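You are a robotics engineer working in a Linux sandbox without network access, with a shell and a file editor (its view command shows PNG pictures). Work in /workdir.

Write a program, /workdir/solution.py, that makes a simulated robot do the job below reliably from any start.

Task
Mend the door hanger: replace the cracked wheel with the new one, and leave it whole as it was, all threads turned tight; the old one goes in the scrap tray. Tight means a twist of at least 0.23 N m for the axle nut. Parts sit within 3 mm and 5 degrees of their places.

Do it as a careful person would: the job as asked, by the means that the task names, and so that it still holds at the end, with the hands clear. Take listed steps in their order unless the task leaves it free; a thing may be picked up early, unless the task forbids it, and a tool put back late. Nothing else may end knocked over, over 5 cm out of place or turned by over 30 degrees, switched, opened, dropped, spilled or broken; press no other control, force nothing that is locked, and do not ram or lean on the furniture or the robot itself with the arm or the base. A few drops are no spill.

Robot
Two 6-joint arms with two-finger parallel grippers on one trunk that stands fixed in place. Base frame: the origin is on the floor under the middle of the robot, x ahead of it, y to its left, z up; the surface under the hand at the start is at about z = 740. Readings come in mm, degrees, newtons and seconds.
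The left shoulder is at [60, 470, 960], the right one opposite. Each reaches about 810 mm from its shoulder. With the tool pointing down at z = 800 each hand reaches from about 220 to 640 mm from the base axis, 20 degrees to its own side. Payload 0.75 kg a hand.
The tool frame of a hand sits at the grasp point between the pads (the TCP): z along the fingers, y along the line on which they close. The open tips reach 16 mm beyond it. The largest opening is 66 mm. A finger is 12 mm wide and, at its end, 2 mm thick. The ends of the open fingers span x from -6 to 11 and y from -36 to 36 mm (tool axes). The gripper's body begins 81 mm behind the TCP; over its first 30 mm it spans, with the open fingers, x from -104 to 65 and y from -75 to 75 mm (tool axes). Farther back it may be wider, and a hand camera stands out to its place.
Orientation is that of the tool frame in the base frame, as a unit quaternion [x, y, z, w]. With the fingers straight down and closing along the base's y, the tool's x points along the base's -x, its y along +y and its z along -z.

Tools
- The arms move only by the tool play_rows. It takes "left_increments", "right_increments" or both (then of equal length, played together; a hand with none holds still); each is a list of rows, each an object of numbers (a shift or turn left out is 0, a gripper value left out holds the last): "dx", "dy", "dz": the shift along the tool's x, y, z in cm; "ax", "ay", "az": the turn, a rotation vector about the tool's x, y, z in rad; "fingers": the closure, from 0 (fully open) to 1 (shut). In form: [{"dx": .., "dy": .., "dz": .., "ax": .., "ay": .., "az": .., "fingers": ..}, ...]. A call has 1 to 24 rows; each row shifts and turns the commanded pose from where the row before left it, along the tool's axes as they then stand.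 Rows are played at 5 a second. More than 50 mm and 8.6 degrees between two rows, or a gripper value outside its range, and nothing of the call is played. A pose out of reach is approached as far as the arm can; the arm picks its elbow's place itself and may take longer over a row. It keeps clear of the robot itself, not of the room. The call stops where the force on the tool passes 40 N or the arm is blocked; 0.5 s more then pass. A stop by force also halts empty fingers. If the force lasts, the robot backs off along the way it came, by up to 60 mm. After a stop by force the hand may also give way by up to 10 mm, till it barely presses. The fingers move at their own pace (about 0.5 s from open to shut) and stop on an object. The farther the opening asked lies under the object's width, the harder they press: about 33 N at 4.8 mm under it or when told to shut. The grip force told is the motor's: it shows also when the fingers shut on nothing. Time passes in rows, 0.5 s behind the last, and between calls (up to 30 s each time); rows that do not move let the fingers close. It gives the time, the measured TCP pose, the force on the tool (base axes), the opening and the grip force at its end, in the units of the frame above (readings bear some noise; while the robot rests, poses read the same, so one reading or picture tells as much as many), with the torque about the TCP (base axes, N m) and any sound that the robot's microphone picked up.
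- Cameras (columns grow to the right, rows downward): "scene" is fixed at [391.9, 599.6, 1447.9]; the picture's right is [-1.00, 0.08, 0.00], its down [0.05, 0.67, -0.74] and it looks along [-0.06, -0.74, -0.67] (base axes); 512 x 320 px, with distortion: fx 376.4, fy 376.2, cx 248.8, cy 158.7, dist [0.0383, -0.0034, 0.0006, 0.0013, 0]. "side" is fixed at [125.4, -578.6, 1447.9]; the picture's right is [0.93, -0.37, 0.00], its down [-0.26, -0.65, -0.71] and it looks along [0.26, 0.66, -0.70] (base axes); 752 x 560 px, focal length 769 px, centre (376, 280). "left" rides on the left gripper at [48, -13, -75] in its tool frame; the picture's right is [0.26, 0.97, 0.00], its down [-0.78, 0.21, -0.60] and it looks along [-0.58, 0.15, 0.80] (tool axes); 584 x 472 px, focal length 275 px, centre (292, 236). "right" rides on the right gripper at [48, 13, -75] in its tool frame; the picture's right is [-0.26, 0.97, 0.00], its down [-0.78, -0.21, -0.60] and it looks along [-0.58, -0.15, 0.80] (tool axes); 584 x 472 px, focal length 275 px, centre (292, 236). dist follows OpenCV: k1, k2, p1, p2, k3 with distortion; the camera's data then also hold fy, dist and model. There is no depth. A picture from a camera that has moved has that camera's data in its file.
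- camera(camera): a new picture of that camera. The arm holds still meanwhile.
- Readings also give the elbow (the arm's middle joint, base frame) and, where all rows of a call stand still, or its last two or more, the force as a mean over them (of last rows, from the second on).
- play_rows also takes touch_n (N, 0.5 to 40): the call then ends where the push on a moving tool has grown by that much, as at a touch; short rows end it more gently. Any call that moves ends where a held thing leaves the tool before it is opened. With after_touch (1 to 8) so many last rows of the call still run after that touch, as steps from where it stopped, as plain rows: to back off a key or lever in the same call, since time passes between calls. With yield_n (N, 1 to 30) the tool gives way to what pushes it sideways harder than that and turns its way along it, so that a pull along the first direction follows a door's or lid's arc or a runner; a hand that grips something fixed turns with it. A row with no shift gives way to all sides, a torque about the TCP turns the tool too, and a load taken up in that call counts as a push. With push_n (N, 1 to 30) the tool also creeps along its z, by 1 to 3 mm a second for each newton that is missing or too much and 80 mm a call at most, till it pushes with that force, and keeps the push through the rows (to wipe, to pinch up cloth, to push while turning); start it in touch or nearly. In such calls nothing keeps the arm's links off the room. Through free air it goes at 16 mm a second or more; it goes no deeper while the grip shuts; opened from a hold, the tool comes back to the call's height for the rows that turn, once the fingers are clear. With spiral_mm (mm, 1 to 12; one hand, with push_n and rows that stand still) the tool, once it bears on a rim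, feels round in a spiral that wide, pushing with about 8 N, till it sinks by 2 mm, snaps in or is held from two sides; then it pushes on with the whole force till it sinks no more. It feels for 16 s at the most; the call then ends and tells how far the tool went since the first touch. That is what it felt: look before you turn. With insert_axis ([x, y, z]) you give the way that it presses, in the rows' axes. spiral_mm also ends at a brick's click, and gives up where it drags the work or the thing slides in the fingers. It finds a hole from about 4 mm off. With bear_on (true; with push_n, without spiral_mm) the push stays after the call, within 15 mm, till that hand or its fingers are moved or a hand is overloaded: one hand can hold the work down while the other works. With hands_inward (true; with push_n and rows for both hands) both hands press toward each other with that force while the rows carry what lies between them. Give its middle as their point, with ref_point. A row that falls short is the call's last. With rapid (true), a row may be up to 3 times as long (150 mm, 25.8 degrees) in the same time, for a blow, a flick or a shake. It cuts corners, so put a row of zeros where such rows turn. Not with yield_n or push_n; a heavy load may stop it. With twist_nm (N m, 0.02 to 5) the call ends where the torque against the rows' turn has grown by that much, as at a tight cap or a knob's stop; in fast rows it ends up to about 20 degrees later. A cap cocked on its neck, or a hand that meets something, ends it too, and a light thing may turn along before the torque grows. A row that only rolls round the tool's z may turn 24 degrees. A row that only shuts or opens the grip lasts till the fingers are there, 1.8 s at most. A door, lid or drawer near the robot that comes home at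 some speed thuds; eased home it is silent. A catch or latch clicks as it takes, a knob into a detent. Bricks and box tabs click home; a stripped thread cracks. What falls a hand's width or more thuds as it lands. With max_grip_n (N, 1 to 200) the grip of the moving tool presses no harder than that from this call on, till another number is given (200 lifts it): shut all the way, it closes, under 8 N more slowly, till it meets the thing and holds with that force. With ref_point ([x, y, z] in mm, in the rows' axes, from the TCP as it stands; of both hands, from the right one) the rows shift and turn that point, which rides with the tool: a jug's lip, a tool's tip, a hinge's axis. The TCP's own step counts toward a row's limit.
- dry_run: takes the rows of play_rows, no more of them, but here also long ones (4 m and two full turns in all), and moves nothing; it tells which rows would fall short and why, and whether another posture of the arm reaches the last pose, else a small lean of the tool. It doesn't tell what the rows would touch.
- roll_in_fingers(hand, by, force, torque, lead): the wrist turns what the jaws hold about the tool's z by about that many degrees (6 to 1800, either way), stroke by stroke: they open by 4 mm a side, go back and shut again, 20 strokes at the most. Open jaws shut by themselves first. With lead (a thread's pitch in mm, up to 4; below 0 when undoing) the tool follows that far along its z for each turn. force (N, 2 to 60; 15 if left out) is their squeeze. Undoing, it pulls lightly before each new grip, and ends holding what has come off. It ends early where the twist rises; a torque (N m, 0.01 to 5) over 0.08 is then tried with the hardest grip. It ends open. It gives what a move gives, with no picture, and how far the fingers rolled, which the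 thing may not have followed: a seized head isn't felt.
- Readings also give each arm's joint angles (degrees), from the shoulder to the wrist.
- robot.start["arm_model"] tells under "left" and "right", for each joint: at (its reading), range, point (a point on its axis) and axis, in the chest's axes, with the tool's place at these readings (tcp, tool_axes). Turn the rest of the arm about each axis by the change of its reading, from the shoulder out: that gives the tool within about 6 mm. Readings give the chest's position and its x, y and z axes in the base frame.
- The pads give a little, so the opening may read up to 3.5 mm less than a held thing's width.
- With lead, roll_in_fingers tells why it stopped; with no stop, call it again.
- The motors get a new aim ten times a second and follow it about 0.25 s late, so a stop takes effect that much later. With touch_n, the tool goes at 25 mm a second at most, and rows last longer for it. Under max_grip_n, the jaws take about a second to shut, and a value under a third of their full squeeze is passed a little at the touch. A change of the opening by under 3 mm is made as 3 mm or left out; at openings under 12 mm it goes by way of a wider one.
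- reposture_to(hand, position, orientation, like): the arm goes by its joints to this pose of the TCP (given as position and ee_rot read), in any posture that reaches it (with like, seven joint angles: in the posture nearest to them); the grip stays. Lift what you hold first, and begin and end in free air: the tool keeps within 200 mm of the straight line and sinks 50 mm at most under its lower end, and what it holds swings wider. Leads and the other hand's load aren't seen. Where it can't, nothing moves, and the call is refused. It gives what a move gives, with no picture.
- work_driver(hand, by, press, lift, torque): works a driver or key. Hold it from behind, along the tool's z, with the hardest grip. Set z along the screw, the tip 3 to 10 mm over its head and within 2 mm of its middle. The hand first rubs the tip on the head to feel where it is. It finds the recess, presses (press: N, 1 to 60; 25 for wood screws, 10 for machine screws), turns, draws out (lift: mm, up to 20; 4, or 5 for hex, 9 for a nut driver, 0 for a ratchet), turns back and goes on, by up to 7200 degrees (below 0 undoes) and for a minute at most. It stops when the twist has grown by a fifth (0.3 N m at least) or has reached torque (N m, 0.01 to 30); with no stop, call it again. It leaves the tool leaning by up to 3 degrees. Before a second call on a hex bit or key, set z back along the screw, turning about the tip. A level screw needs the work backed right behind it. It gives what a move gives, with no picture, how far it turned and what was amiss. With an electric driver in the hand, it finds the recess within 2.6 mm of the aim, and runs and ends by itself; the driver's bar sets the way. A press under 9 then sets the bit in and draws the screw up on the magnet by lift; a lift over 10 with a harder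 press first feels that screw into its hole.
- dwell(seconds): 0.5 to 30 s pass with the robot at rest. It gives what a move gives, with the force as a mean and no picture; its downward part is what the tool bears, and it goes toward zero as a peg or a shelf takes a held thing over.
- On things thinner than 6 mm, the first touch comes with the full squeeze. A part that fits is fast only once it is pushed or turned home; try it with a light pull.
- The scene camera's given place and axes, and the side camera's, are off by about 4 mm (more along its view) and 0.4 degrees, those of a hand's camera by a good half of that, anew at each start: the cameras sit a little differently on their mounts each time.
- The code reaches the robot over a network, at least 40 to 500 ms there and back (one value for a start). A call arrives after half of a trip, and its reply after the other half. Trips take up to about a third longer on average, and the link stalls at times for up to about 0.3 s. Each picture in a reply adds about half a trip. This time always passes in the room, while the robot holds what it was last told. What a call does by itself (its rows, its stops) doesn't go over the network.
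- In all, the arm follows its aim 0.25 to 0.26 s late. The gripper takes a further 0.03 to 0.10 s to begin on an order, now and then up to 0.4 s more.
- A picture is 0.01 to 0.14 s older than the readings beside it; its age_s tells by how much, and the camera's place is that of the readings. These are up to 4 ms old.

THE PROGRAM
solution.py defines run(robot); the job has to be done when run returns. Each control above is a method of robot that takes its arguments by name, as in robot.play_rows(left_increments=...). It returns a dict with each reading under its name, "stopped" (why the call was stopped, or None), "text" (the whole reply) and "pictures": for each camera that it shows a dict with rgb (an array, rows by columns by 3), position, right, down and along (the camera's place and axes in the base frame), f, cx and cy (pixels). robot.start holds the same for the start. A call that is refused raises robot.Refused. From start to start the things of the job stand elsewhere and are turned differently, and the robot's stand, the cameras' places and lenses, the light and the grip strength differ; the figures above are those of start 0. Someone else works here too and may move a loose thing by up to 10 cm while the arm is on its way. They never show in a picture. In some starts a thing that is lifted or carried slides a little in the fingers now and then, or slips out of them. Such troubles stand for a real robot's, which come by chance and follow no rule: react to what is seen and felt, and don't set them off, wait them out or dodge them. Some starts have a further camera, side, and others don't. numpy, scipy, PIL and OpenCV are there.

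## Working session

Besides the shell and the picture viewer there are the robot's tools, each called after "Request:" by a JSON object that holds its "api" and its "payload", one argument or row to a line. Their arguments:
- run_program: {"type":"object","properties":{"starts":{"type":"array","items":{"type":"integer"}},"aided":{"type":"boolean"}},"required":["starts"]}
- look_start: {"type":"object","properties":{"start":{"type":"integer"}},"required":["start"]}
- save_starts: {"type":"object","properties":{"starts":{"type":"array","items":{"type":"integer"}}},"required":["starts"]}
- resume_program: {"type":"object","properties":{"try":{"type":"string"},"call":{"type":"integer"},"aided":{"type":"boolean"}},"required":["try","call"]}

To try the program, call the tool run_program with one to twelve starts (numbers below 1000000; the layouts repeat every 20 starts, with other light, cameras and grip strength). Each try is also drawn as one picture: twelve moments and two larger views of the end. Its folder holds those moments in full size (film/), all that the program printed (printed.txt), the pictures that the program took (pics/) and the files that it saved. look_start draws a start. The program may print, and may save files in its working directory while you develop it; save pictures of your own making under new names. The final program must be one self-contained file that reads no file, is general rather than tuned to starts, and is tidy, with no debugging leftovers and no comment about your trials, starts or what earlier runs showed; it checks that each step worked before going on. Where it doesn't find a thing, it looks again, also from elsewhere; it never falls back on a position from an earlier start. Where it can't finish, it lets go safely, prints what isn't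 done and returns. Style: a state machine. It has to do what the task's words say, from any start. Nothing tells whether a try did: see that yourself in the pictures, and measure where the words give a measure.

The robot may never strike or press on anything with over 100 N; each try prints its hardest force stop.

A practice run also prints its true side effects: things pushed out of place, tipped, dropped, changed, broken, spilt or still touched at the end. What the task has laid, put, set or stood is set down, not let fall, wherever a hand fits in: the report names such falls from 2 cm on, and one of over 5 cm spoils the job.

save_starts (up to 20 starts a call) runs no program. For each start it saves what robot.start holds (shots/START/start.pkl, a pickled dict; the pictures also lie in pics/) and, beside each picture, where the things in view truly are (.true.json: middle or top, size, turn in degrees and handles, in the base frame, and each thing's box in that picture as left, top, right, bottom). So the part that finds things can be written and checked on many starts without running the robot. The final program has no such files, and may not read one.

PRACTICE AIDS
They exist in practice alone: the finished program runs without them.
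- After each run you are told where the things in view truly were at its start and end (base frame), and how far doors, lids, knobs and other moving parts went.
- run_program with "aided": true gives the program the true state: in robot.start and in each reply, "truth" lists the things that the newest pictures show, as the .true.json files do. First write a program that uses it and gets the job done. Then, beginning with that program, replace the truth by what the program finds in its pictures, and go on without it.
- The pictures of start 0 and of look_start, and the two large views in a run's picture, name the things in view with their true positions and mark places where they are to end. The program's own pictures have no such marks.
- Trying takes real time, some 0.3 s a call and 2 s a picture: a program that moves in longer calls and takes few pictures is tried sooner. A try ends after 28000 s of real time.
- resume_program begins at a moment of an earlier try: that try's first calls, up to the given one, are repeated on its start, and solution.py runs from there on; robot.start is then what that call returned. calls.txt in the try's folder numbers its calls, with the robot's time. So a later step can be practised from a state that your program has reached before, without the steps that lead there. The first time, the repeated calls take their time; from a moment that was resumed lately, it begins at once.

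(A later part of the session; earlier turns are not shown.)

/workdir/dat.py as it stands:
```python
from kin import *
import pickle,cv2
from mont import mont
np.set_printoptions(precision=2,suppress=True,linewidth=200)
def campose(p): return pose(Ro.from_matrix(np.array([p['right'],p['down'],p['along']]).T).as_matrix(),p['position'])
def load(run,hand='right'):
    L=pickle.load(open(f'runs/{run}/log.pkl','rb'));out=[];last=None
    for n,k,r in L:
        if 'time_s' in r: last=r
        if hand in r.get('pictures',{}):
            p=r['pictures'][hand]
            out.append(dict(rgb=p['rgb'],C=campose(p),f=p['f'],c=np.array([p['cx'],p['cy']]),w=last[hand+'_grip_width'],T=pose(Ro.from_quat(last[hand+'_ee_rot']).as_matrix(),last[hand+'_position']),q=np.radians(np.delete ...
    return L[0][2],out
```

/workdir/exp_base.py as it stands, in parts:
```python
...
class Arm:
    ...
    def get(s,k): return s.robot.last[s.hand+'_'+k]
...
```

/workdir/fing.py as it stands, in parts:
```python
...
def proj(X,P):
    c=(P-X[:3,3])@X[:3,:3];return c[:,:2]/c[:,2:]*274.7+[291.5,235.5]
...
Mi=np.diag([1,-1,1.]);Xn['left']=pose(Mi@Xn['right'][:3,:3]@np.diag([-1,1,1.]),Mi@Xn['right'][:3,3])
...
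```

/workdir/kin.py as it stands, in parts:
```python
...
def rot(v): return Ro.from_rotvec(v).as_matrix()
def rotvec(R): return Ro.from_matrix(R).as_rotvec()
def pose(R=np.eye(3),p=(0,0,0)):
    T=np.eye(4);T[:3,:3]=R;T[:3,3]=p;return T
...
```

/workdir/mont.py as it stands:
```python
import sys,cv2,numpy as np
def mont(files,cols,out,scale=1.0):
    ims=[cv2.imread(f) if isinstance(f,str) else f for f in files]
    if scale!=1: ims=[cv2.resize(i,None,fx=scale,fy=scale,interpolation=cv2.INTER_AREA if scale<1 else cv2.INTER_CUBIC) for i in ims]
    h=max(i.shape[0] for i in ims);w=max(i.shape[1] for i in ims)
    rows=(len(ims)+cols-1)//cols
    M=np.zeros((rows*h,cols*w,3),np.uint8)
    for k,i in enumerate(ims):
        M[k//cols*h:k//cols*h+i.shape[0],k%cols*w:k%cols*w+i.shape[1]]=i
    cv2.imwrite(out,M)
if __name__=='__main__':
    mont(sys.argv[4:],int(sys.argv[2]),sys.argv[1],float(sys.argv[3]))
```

View /workdir/v/a.png

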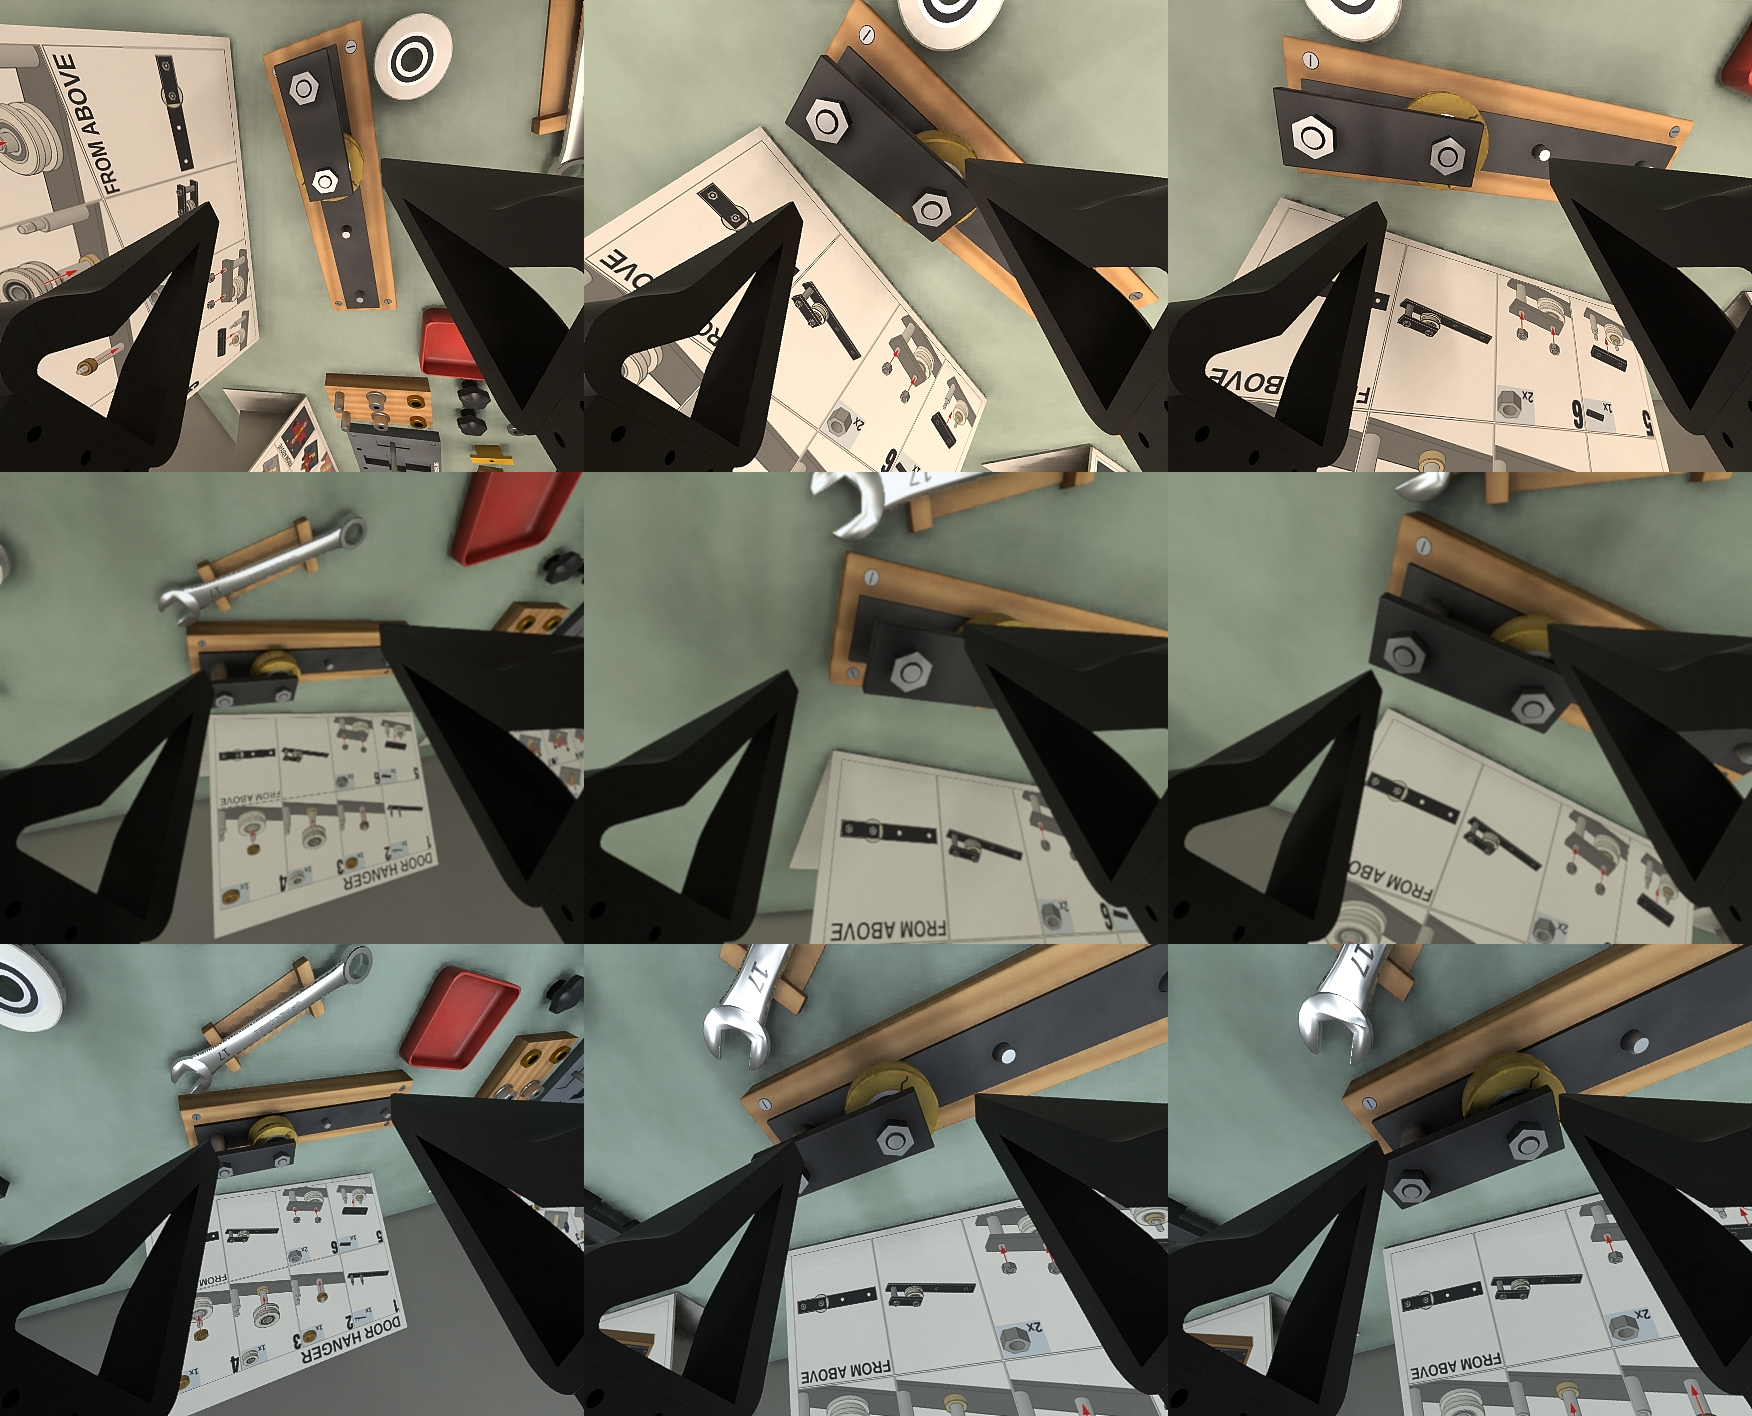

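```bash
cd /workdir && python3 -c "
from dat import *
for i in range(20):
    s=pickle.load(open(f'shots/{i}/start.pkl','rb'))
    o=[]
    for h in ('right','left'):
        p=s['pictures'][h]
        T=pose(Ro.from_quat(s[h+'_ee_rot']).as_matrix(),s[h+'_position'])
        X=np.linalg.inv(T)@campose(p)
        o+=[p['f'],p['cx'],p['cy'],p.get('dist'),X[:3,3],np.degrees(rotvec(X[:3,:3]))]
    print(i,*o,s['chest position'])
print(p.keys())
"; cat fing2.py
```

```text
0 274.7 292.0 236.0 None [ 47.23  11.69 -74.91] [-25.69 -33.4  100.83] 274.7 292.0 236.0 None [ 47.42 -12.75 -74.05] [-31.21 -23.86  72.46] [0.0, -0.2, 960.3]
1 274.7 292.0 236.0 None [ 47.08  11.79 -75.01] [-25.68 -33.4  100.87] 274.7 292.0 236.0 None [ 47.04 -12.71 -74.14] [-31.19 -23.98  72.5 ] [0.1, -0.1, 960.0]
2 274.7 292.0 236.0 None [ 48.48  12.   -75.  ] [-25.6  -33.51 100.78] 274.7 292.0 236.0 None [ 47.15 -13.2  -74.53] [-31.03 -23.98  72.44] [-0.3, -0.2, 960.0]
3 274.7 292.0 236.0 None [ 48.33  12.01 -75.21] [-25.69 -33.25 100.75] 274.7 292.0 236.0 None [ 47.75 -12.91 -74.48] [-31.11 -23.96  72.49] [0.1, 0.1, 960.0]
4 274.7 292.0 236.0 None [ 46.65  12.25 -74.95] [-25.62 -33.26 100.76] 274.7 292.0 236.0 None [ 47.47 -12.4  -74.02] [-31.22 -23.86  72.39] [0.1, 0.2, 960.0]
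5 274.7 292.0 236.0 None [ 46.98  12.34 -74.95] [-25.64 -33.42 100.85] 274.7 292.0 236.0 None [ 47.45 -12.06 -74.24] [-31.14 -23.99  72.43] [0.0, -0.1, 960.1]
6 274.7 292.0 236.0 None [ 48.48  11.9  -75.01] [-25.66 -33.27 100.81] 274.7 292.0 236.0 None [ 47.77 -13.35 -74.06] [-31.22 -23.93  72.37] [0.1, 0.0, 960.0]
7 274.7 292.0 236.0 None [ 47.1   13.35 -75.01] [-25.61 -33.35 100.76] 274.7 292.0 236.0 None [ 48.05 -12.51 -74.37] [-31.18 -23.92  72.45] [0.0, -0.0, 960.0]
8 274.7 292.0 236.0 None [ 48.83  12.2  -74.91] [-25.77 -33.47 100.78] 274.7 292.0 236.0 None [ 47.97 -13.25 -74.05] [-31.25 -23.97  72.42] [-0.1, -0.1, 960.1]
9 274.7 292.0 236.0 None [ 46.72  12.89 -74.93] [-25.55 -33.44 100.88] 274.7 292.0 236.0 None [ 47.25 -12.05 -74.44] [-31.09 -23.96  72.56] [-0.1, 0.0, 960.0]
10 274.7 292.0 236.0 None [ 48.55  12.1  -75.06] [-25.74 -33.47 100.71] 274.7 292.0 236.0 None [ 47.45 -12.96 -74.15] [-31.19 -23.96  72.35] [0.2, -0.1, 959.9]
11 274.7 292.0 236.0 None [ 48.45  13.45 -74.65] [-25.73 -33.47 100.72] 274.7 292.0 236.0 None [ 48.02 -12.85 -74.04] [-31.25 -23.96  72.37] [-0.1, 0.1, 959.9]
12 274.7 292.0 236.0 None [ 46.92  13.19 -75.23] [-25.55 -33.31 100.87] 274.7 292.0 236.0 None [ 47.87 -12.15 -74.14] [-31.18 -24.02  72.49] [0.0, 0.1, 960.1]
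13 274.7 292.0 236.0 None [ 48.87  12.75 -74.74] [-25.73 -33.42 100.78] 274.7 292.0 236.0 None [ 47.99 -13.1  -73.77] [-31.23 -24.05  72.4 ] [-0.0, 0.1, 959.9]
14 274.7 292.0 236.0 None [ 46.78  12.84 -75.21] [-25.62 -33.4  100.85] 274.7 292.0 236.0 None [ 47.27 -12.3  -74.62] [-31.24 -23.92  72.43] [0.1, 0.1, 960.2]
15 274.7 292.0 236.0 None [ 48.43  12.29 -75.17] [-25.59 -33.37 100.81] 274.7 292.0 236.0 None [ 47.8  -13.21 -74.38] [-31.21 -23.84  72.45] [0.0, 0.1, 960.0]
16 274.7 292.0 236.0 None [ 48.43  11.89 -75.11] [-25.76 -33.52 100.82] 274.7 292.0 236.0 None [ 47.6  -13.31 -74.29] [-31.19 -24.04  72.5 ] [0.1, -0.1, 960.0]
17 274.7 292.0 236.0 None [ 48.58  12.09 -75.31] [-25.62 -33.39 100.77] 274.7 292.0 236.0 None [ 47.67 -13.21 -73.98] [-31.15 -24.07  72.4 ] [0.1, 0.1, 960.2]
18 274.7 292.0 236.0 None [ 48.1   11.4  -75.11] [-25.67 -33.36 100.76] 274.7 292.0 236.0 None [ 47.3  -13.31 -74.29] [-31.17 -24.02  72.43] [0.2, -0.1, 960.0]
19 274.7 292.0 236.0 None [ 46.67  12.59 -74.93] [-25.69 -33.59 100.75] 274.7 292.0 236.0 None [ 47.4  -12.25 -74.45] [-31.21 -24.07  72.4 ] [-0.0, 0.2, 959.8]
dict_keys(['position', 'right', 'down', 'along', 'f', 'cx', 'cy', 'age_s', 'rgb'])
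from fing import *
Xn={'right':pose(rot(np.radians([-25.66,-33.38,100.80])),[47.8,12.6,-74.7])}
Xn['left']=pose(Mi@Xn['right'][:3,:3]@np.diag([-1,1,1.]),Mi@Xn['right'][:3,3])
cams=[];pics=[]
for s in range(20):
    r=pickle.load(open(f'shots/{s}/start.pkl','rb'))
    for h in Xn:
        cams.append(h);pics.append((len(cams)-1,r[h+'_grip_width'],r['pictures'][h]['rgb']))
        if h=='right' and s in (0,3,6):
            for v in load(f'008_start{s}')[1][1:5]: pics.append((len(cams)-1,v['w'],v['rgb']))
pics=[(c,w,gaussian_filter(i[:,:,:2].astype(float).mean(2),0.7)) for c,w,i in pics]
M0=np.array([[5,0,16],[-4,0,16],[-12,0,-40],[5,1.2,16],[22,14,-22.]])
ED=[(0,1,6,-1),(1,2,24,-1),(3,4,20,1)]
def samples(M,w):
    P=[];Q=[];S=[]
    for sg in (1,-1):
        V=(M+[0,w/2,0])*[1,sg,1]
        for a,b,n,p in ED:
            t=np.linspace(.15 if n==6 else .05,.85,n)[:,None];P.append(V[a]+t*(V[b]-V[a]));Q.append(P[-1]+.01*(V[b]-V[a]));S+=[p*sg]*n
    return np.vstack(P),np.vstack(Q),np.array(S)
def cam(x,c): d=x[15+6*c:21+6*c];X=Xn[cams[c]];return pose(rot(np.radians(d[3:]))@X[:3,:3],X[:3,3]+d[:3])
x=np.r_[M0.ravel(),np.zeros(6*len(cams))]
from scipy.sparse import lil_matrix
for rng in (22,14,8,4,3):
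    obs=[]
    for c,w,g in pics:
        P,Q,S=samples(x[:15].reshape(5,3),w);u=proj(cam(x,c),P);t=proj(cam(x,c),Q)-u;t/=np.linalg.norm(t,axis=1)[:,None];n=np.c_[t[:,1],-t[:,0]]*S[:,None]
        o=np.arange(-rng,rng+.1,.25);uu=u[:,None]+o[None,:,None]*n[:,None]
        pr=map_coordinates(g,[uu[...,1],uu[...,0]],order=3,mode='nearest');gr=np.gradient(pr,axis=1);k=(gr/(pr+30)**(.0 if rng<5 else 1)).argmax(1)
        obs.append((u+o[k][:,None]*n,n,gr.max(1)>2.5))
    def res(x):
        M=x[:15].reshape(5,3);R=[]
        for (c,w,g),(u,n,ok) in zip(pics,obs): R.append(((proj(cam(x,c),samples(M,w)[0])-u)*n).sum(1)*ok/0.4)
        return np.r_[np.concatenate(R),(x[15:].reshape(-1,6)/[2,2,2,.3,.3,.3]).ravel(),((M-M0)/[[5,1,5],[5,1,5],[20,3,.1],[5,3,5],[20,20,.1]]).ravel(),(M[0,2]-M[1,2])/.5,(M[0]-M[3])[[0,2]]/.1,(M[0,1]-M[1,1])/.05]
    n=len(res(x));Sp=lil_matrix((n,len(x)));Sp[:,:15]=1
    for i,(c,w,g) in enumerate(pics): Sp[100*i:100*i+100,15+6*c:21+6*c]=1
    for j in range(6*len(cams)): Sp[100*len(pics)+j,15+j]=1
    r=least_squares(res,x,jac_sparsity=Sp,loss='soft_l1',f_scale=1.5,max_nfev=25,x_scale='jac');x=r.x
    print(rng,np.median(np.abs(r.fun[:100*len(pics)]))*.4,x[:15].reshape(5,3).round(2).tolist())
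D=x[15:].reshape(-1,6);print(D[[0,6,12]]);print(D[0::2].mean(0),D[0::2].std(0),'\n',D[1::2].mean(0),D[1::2].std(0))
print((r.fun[:100*len(pics)].reshape(-1,100)[[1,2,3,4]]*.4).round(1)[:,::2])
```

```bash
cd /workdir && python3 -c "
from dat import *
ims=[]
s,V=load('008_start0')
for i in (1,2,3,4):
    im=V[i]['rgb'][130:330,120:470].astype(float)
    im=(255*(im/255)**0.5).astype(np.uint8)
    ims.append(cv2.cvtColor(im,cv2.COLOR_RGB2BGR))
mont(ims,2,'v/a.png',2.5)
"; cat fing.py
```

```text
from dat import *
from scipy.ndimage import map_coordinates,gaussian_filter
from scipy.optimize import least_squares
def proj(X,P):
    c=(P-X[:3,3])@X[:3,:3];return c[:,:2]/c[:,2:]*274.7+[291.5,235.5]
Xn={'right':pose(rot(np.radians([-25.69,-33.33,100.83])),[48.2,12.8,-75.1])}
Mi=np.diag([1,-1,1.]);Xn['left']=pose(Mi@Xn['right'][:3,:3]@np.diag([-1,1,1.]),Mi@Xn['right'][:3,3])
if __name__=='__main__':
  for h in Xn:
    A=[]
    for s in range(20):
        r=pickle.load(open(f'shots/{s}/start.pkl','rb'))
        X=np.linalg.inv(pose(Ro.from_quat(r[h+'_ee_rot']).as_matrix(),r[h+'_position']))@campose(r['pictures'][h]);A.append(np.r_[X[:3,3],np.degrees(rotvec(X[:3,:3]))])
    print(np.mean(A,0),np.std(A,0),np.degrees(rotvec(Xn[h][:3,:3])))
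  for run in ('008_start0','008_start3','008_start6'):
    st,V=load(run)
    for v in V[1:5]:
        g=v['rgb'].max(2);m=(g<0.5*np.median(g[50:150,250:330])).astype(np.uint8)
        cs,_=cv2.findContours(m,cv2.RETR_EXTERNAL,cv2.CHAIN_APPROX_NONE)
        if run=='008_start0':
          for c in sorted(cs,key=cv2.contourArea)[-2:]:
            print(v['w'],cv2.approxPolyDP(c,1.2,True)[:,0].tolist())
  for w in (66,46,26):
    print(w,proj(Xn['right'],np.array([[6,-w/2,16],[-6,-w/2,16],[6,w/2,16],[-6,w/2,16]])).round(1).tolist())
  st,V=load('008_start0')
  mont([np.clip(255*(v['rgb'][:,:,::-1]/255)**.5,0,255).astype(np.uint8) for v in V[1:5]],2,'v/a.png',1.4)
```

View /workdir/v/a.png

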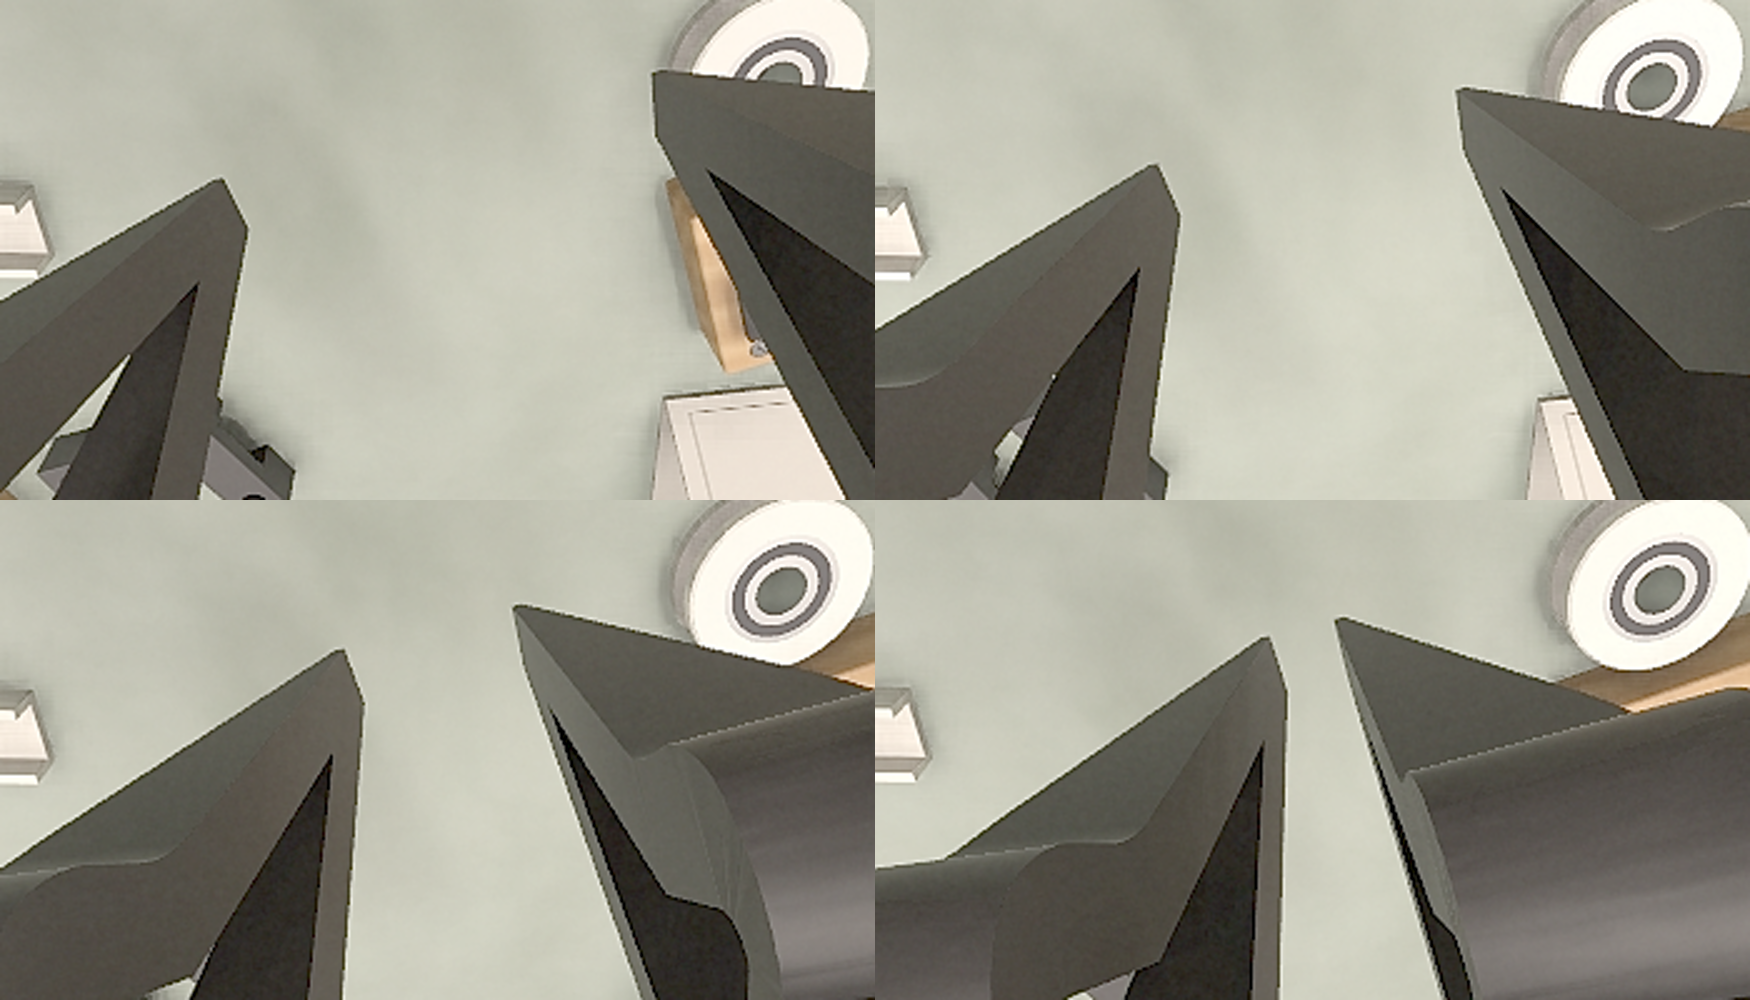

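```bash
cd /workdir && cat > fing3.py <<'E'
from fing import *
Xn={'right':pose(rot(np.radians([-25.66,-33.39,100.79])),[47.75,12.6,-75.0])}
Xn['left']=pose(Mi@Xn['right'][:3,:3]@np.diag([-1,1,1.]),Mi@Xn['right'][:3,3])
# w, side, near, far, back, outer
O=[(66,-1,(208,201),(218,221),(181,422),(40,296)),(66,1,(381,159),(382,184),(502,411),(575,178)),
(46,-1,(231,196),(241,215),(213,432),(73,290)),(46,1,(352,166),(356,192),(454,414),(531,193)),
(26,-1,(256,190),(265,211),(248,434),(118,279)),(26,1,(325,173),(332,204),(405,410),(469,206)),
(10,-1,(276,185),(284,205),(278,431),(147,274)),(10,1,(304,178),None,(381,444),(425,215))]
def ld(u,a,b): t=(b-a)/np.linalg.norm(b-a);return (u-a)@[t[1],-t[0]]
def res(x):
    d=x[:6];X=Xn['right'];X=pose(rot(np.radians(d[3:]))@X[:3,:3],X[:3,3]+d[:3])
    M=np.array([[x[6],x[7],x[8]],[x[9],x[7],x[10]],[x[11],x[12],-40],[x[6],x[7]+1.2,x[8]],[x[13],x[14],-22]])
    R=list(d/[2,2,2,.25,.25,.25])+[(x[8]-16)/.5,x[7]/.5]
    for w,sg,a,b,c,e in O:
        u=proj(X,(M+[0,w/2,0])*[1,sg,1]);R+=list(u[0]-a)
        if b: R+=list((u[1]-b)*.3)
        R+=[ld(np.array(c),u[1],u[2]),ld(np.array(e),u[3],u[4])]
    return np.array(R)
r=least_squares(res,np.r_[np.zeros(6),6,0,16,-6,16,-20,0,20,14],loss='soft_l1');print(r.x,r.fun)
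E
python3 fing3.py
```

```text
[ -0.    -0.55  -2.4    0.01  -0.02  -0.03   4.75   0.2   16.1   -5.58  16.77 -25.69   5.85  12.35  18.59] [-0.   -0.27 -1.2   0.02 -0.07 -0.12  0.2   0.4  -0.7   0.51  0.16  0.28 -0.23 -0.1   0.02  0.28  0.12  0.12 -0.05 -0.14  0.32 -0.32  0.1   0.52  0.15 -0.54  0.56  0.2  -0.09 -0.45  0.18  0.29  0.05
 -0.34 -0.08  0.11 -0.03  0.46 -0.03 -0.09 -0.67 -2.26 -0.64 -0.52  0.36 -0.27 -0.02  0.59  0.09  0.2  -0.5   0.13  0.4   0.37]
```

```bash
cd /workdir && sed -i 's/^M0=.*/M0=np.array([[4.75,0.2,16.1],[-5.6,0.2,16.5],[-25.7,5.85,-40],[4.75,1.4,16.1],[12.35,18.6,-22.]])/; s/\[-25.66,-33.38,100.80\])),\[47.8,12.6,-74.7\]/[-25.66,-33.39,100.79])),[47.75,12.6,-75.0]/' fing2.py && time python3 fing2.py
```

```text
22 0.2719567474454628 [[4.98, -0.02, 16.3], [-5.02, 0.32, 14.0], [-24.95, 5.94, -40.93], [5.01, 2.27, 16.11], [12.86, 19.08, -21.85]]
14 0.1675784854876699 [[7.37, 0.2, 15.91], [-1.91, 0.05, 15.99], [-22.51, 5.82, -40.0], [7.38, 2.21, 15.9], [15.25, 18.31, -21.99]]
8 0.1801198492300126 [[8.03, 0.27, 16.29], [-1.38, 0.06, 15.8], [-21.82, 5.8, -40.0], [8.03, 2.04, 16.29], [15.95, 18.37, -22.0]]
4 0.11800511210485487 [[8.39, 0.09, 16.16], [-1.26, -0.04, 15.92], [-21.6, 5.65, -40.0], [8.39, 2.14, 16.17], [16.21, 18.43, -22.0]]
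3 0.03535271426075722 [[8.4, 0.07, 16.07], [-1.26, -0.04, 15.83], [-21.58, 5.65, -40.0], [8.4, 2.13, 16.08], [16.19, 18.46, -22.0]]
[[ 3.76 -0.32 -3.78  0.1   0.19  0.07]
 [ 1.    0.3  -1.73 -0.03 -0.04  0.4 ]
 [ 0.28 -2.68  0.17  0.17 -0.05  0.33]]
[0.12 0.34 0.41 0.06 0.03 0.14] [1.37 1.34 2.31 0.1  0.15 0.13] 
 [-0.12 -0.27 -0.47 -0.11 -0.03 -0.1 ] [1.84 1.36 2.42 0.12 0.13 0.13]
[[ 0.2 -0.   0.2 -0.  -0.  -0.3 -0.  -0.  -0.  -0.  -3.  -0.  -0.  -0.  -0.  -0.5 -0.3 -0.   0.2 -0.  -0.5 -0.3 -0.   0.2 -0.  -0.  -0.  -0.1 -0.  -0.   0.2 -0.  -0.  -0.  -0.  -2.  -0.3 -0.  -0.
  -0.   0.  -0.2 -0.2 -0.2 -0.2  0.  -0.2 -0.2  0.  -0.2]
 [ 0.3  0.2 -0.  -0.  -0.  -0.  -0.  -0.  -0.3 -0.  -0.  -0.  -0.3 -0.  -0.   0.2 -0.  -0.3 -0.3 -0.  -0.  -0.  -0.3 -0.   0.2 -0.  -0.  -0.  -0.3 -0.3  0.2 -0.  -0.  -0.  -0.  -0.3 -0.  -3.  -0.
  -0.   0.   0.   0.   0.   0.   0.3  0.  -0.   0.2 -0. ]
 [ 0.   0.   0.  -0.2 -0.  -0.3 -0.   0.2 -0.  -0.  -0.  -0.  -0.  -0.   0.2  0.2  0.2 -0.  -0.  -0.3 -0.  -0.3  0.   0.   0.   0.  -0.  -0.   0.2 -0.  -0.   0.2 -0.3 -0.  -0.   0.2  0.2  0.2  0.2
   0.2 -0.   0.2 -0.   0.2  0.2 -0.   0.2 -0.   0.2 -0. ]
 [ 0.  -0.2 -0.2  0.  -0.2  0.  -0.  -0.  -0.  -0.  -0.  -0.  -0.  -0.  -0.   0.2  0.2  0.5  0.2 -0.   0.   0.3  0.   0.   0.  -0.2 -0.2 -0.3 -0.2 -0.2  0.   0.  -0.2 -0.2  0.  -0.2 -0.2  0.  -0.2
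  -0.2  0.2  0.5  0.2  0.2  0.2  0.2  0.2  0.2  0.2  0.2]]
real	0m17.024s
user	0m16.934s
sys	0m0.248s
```

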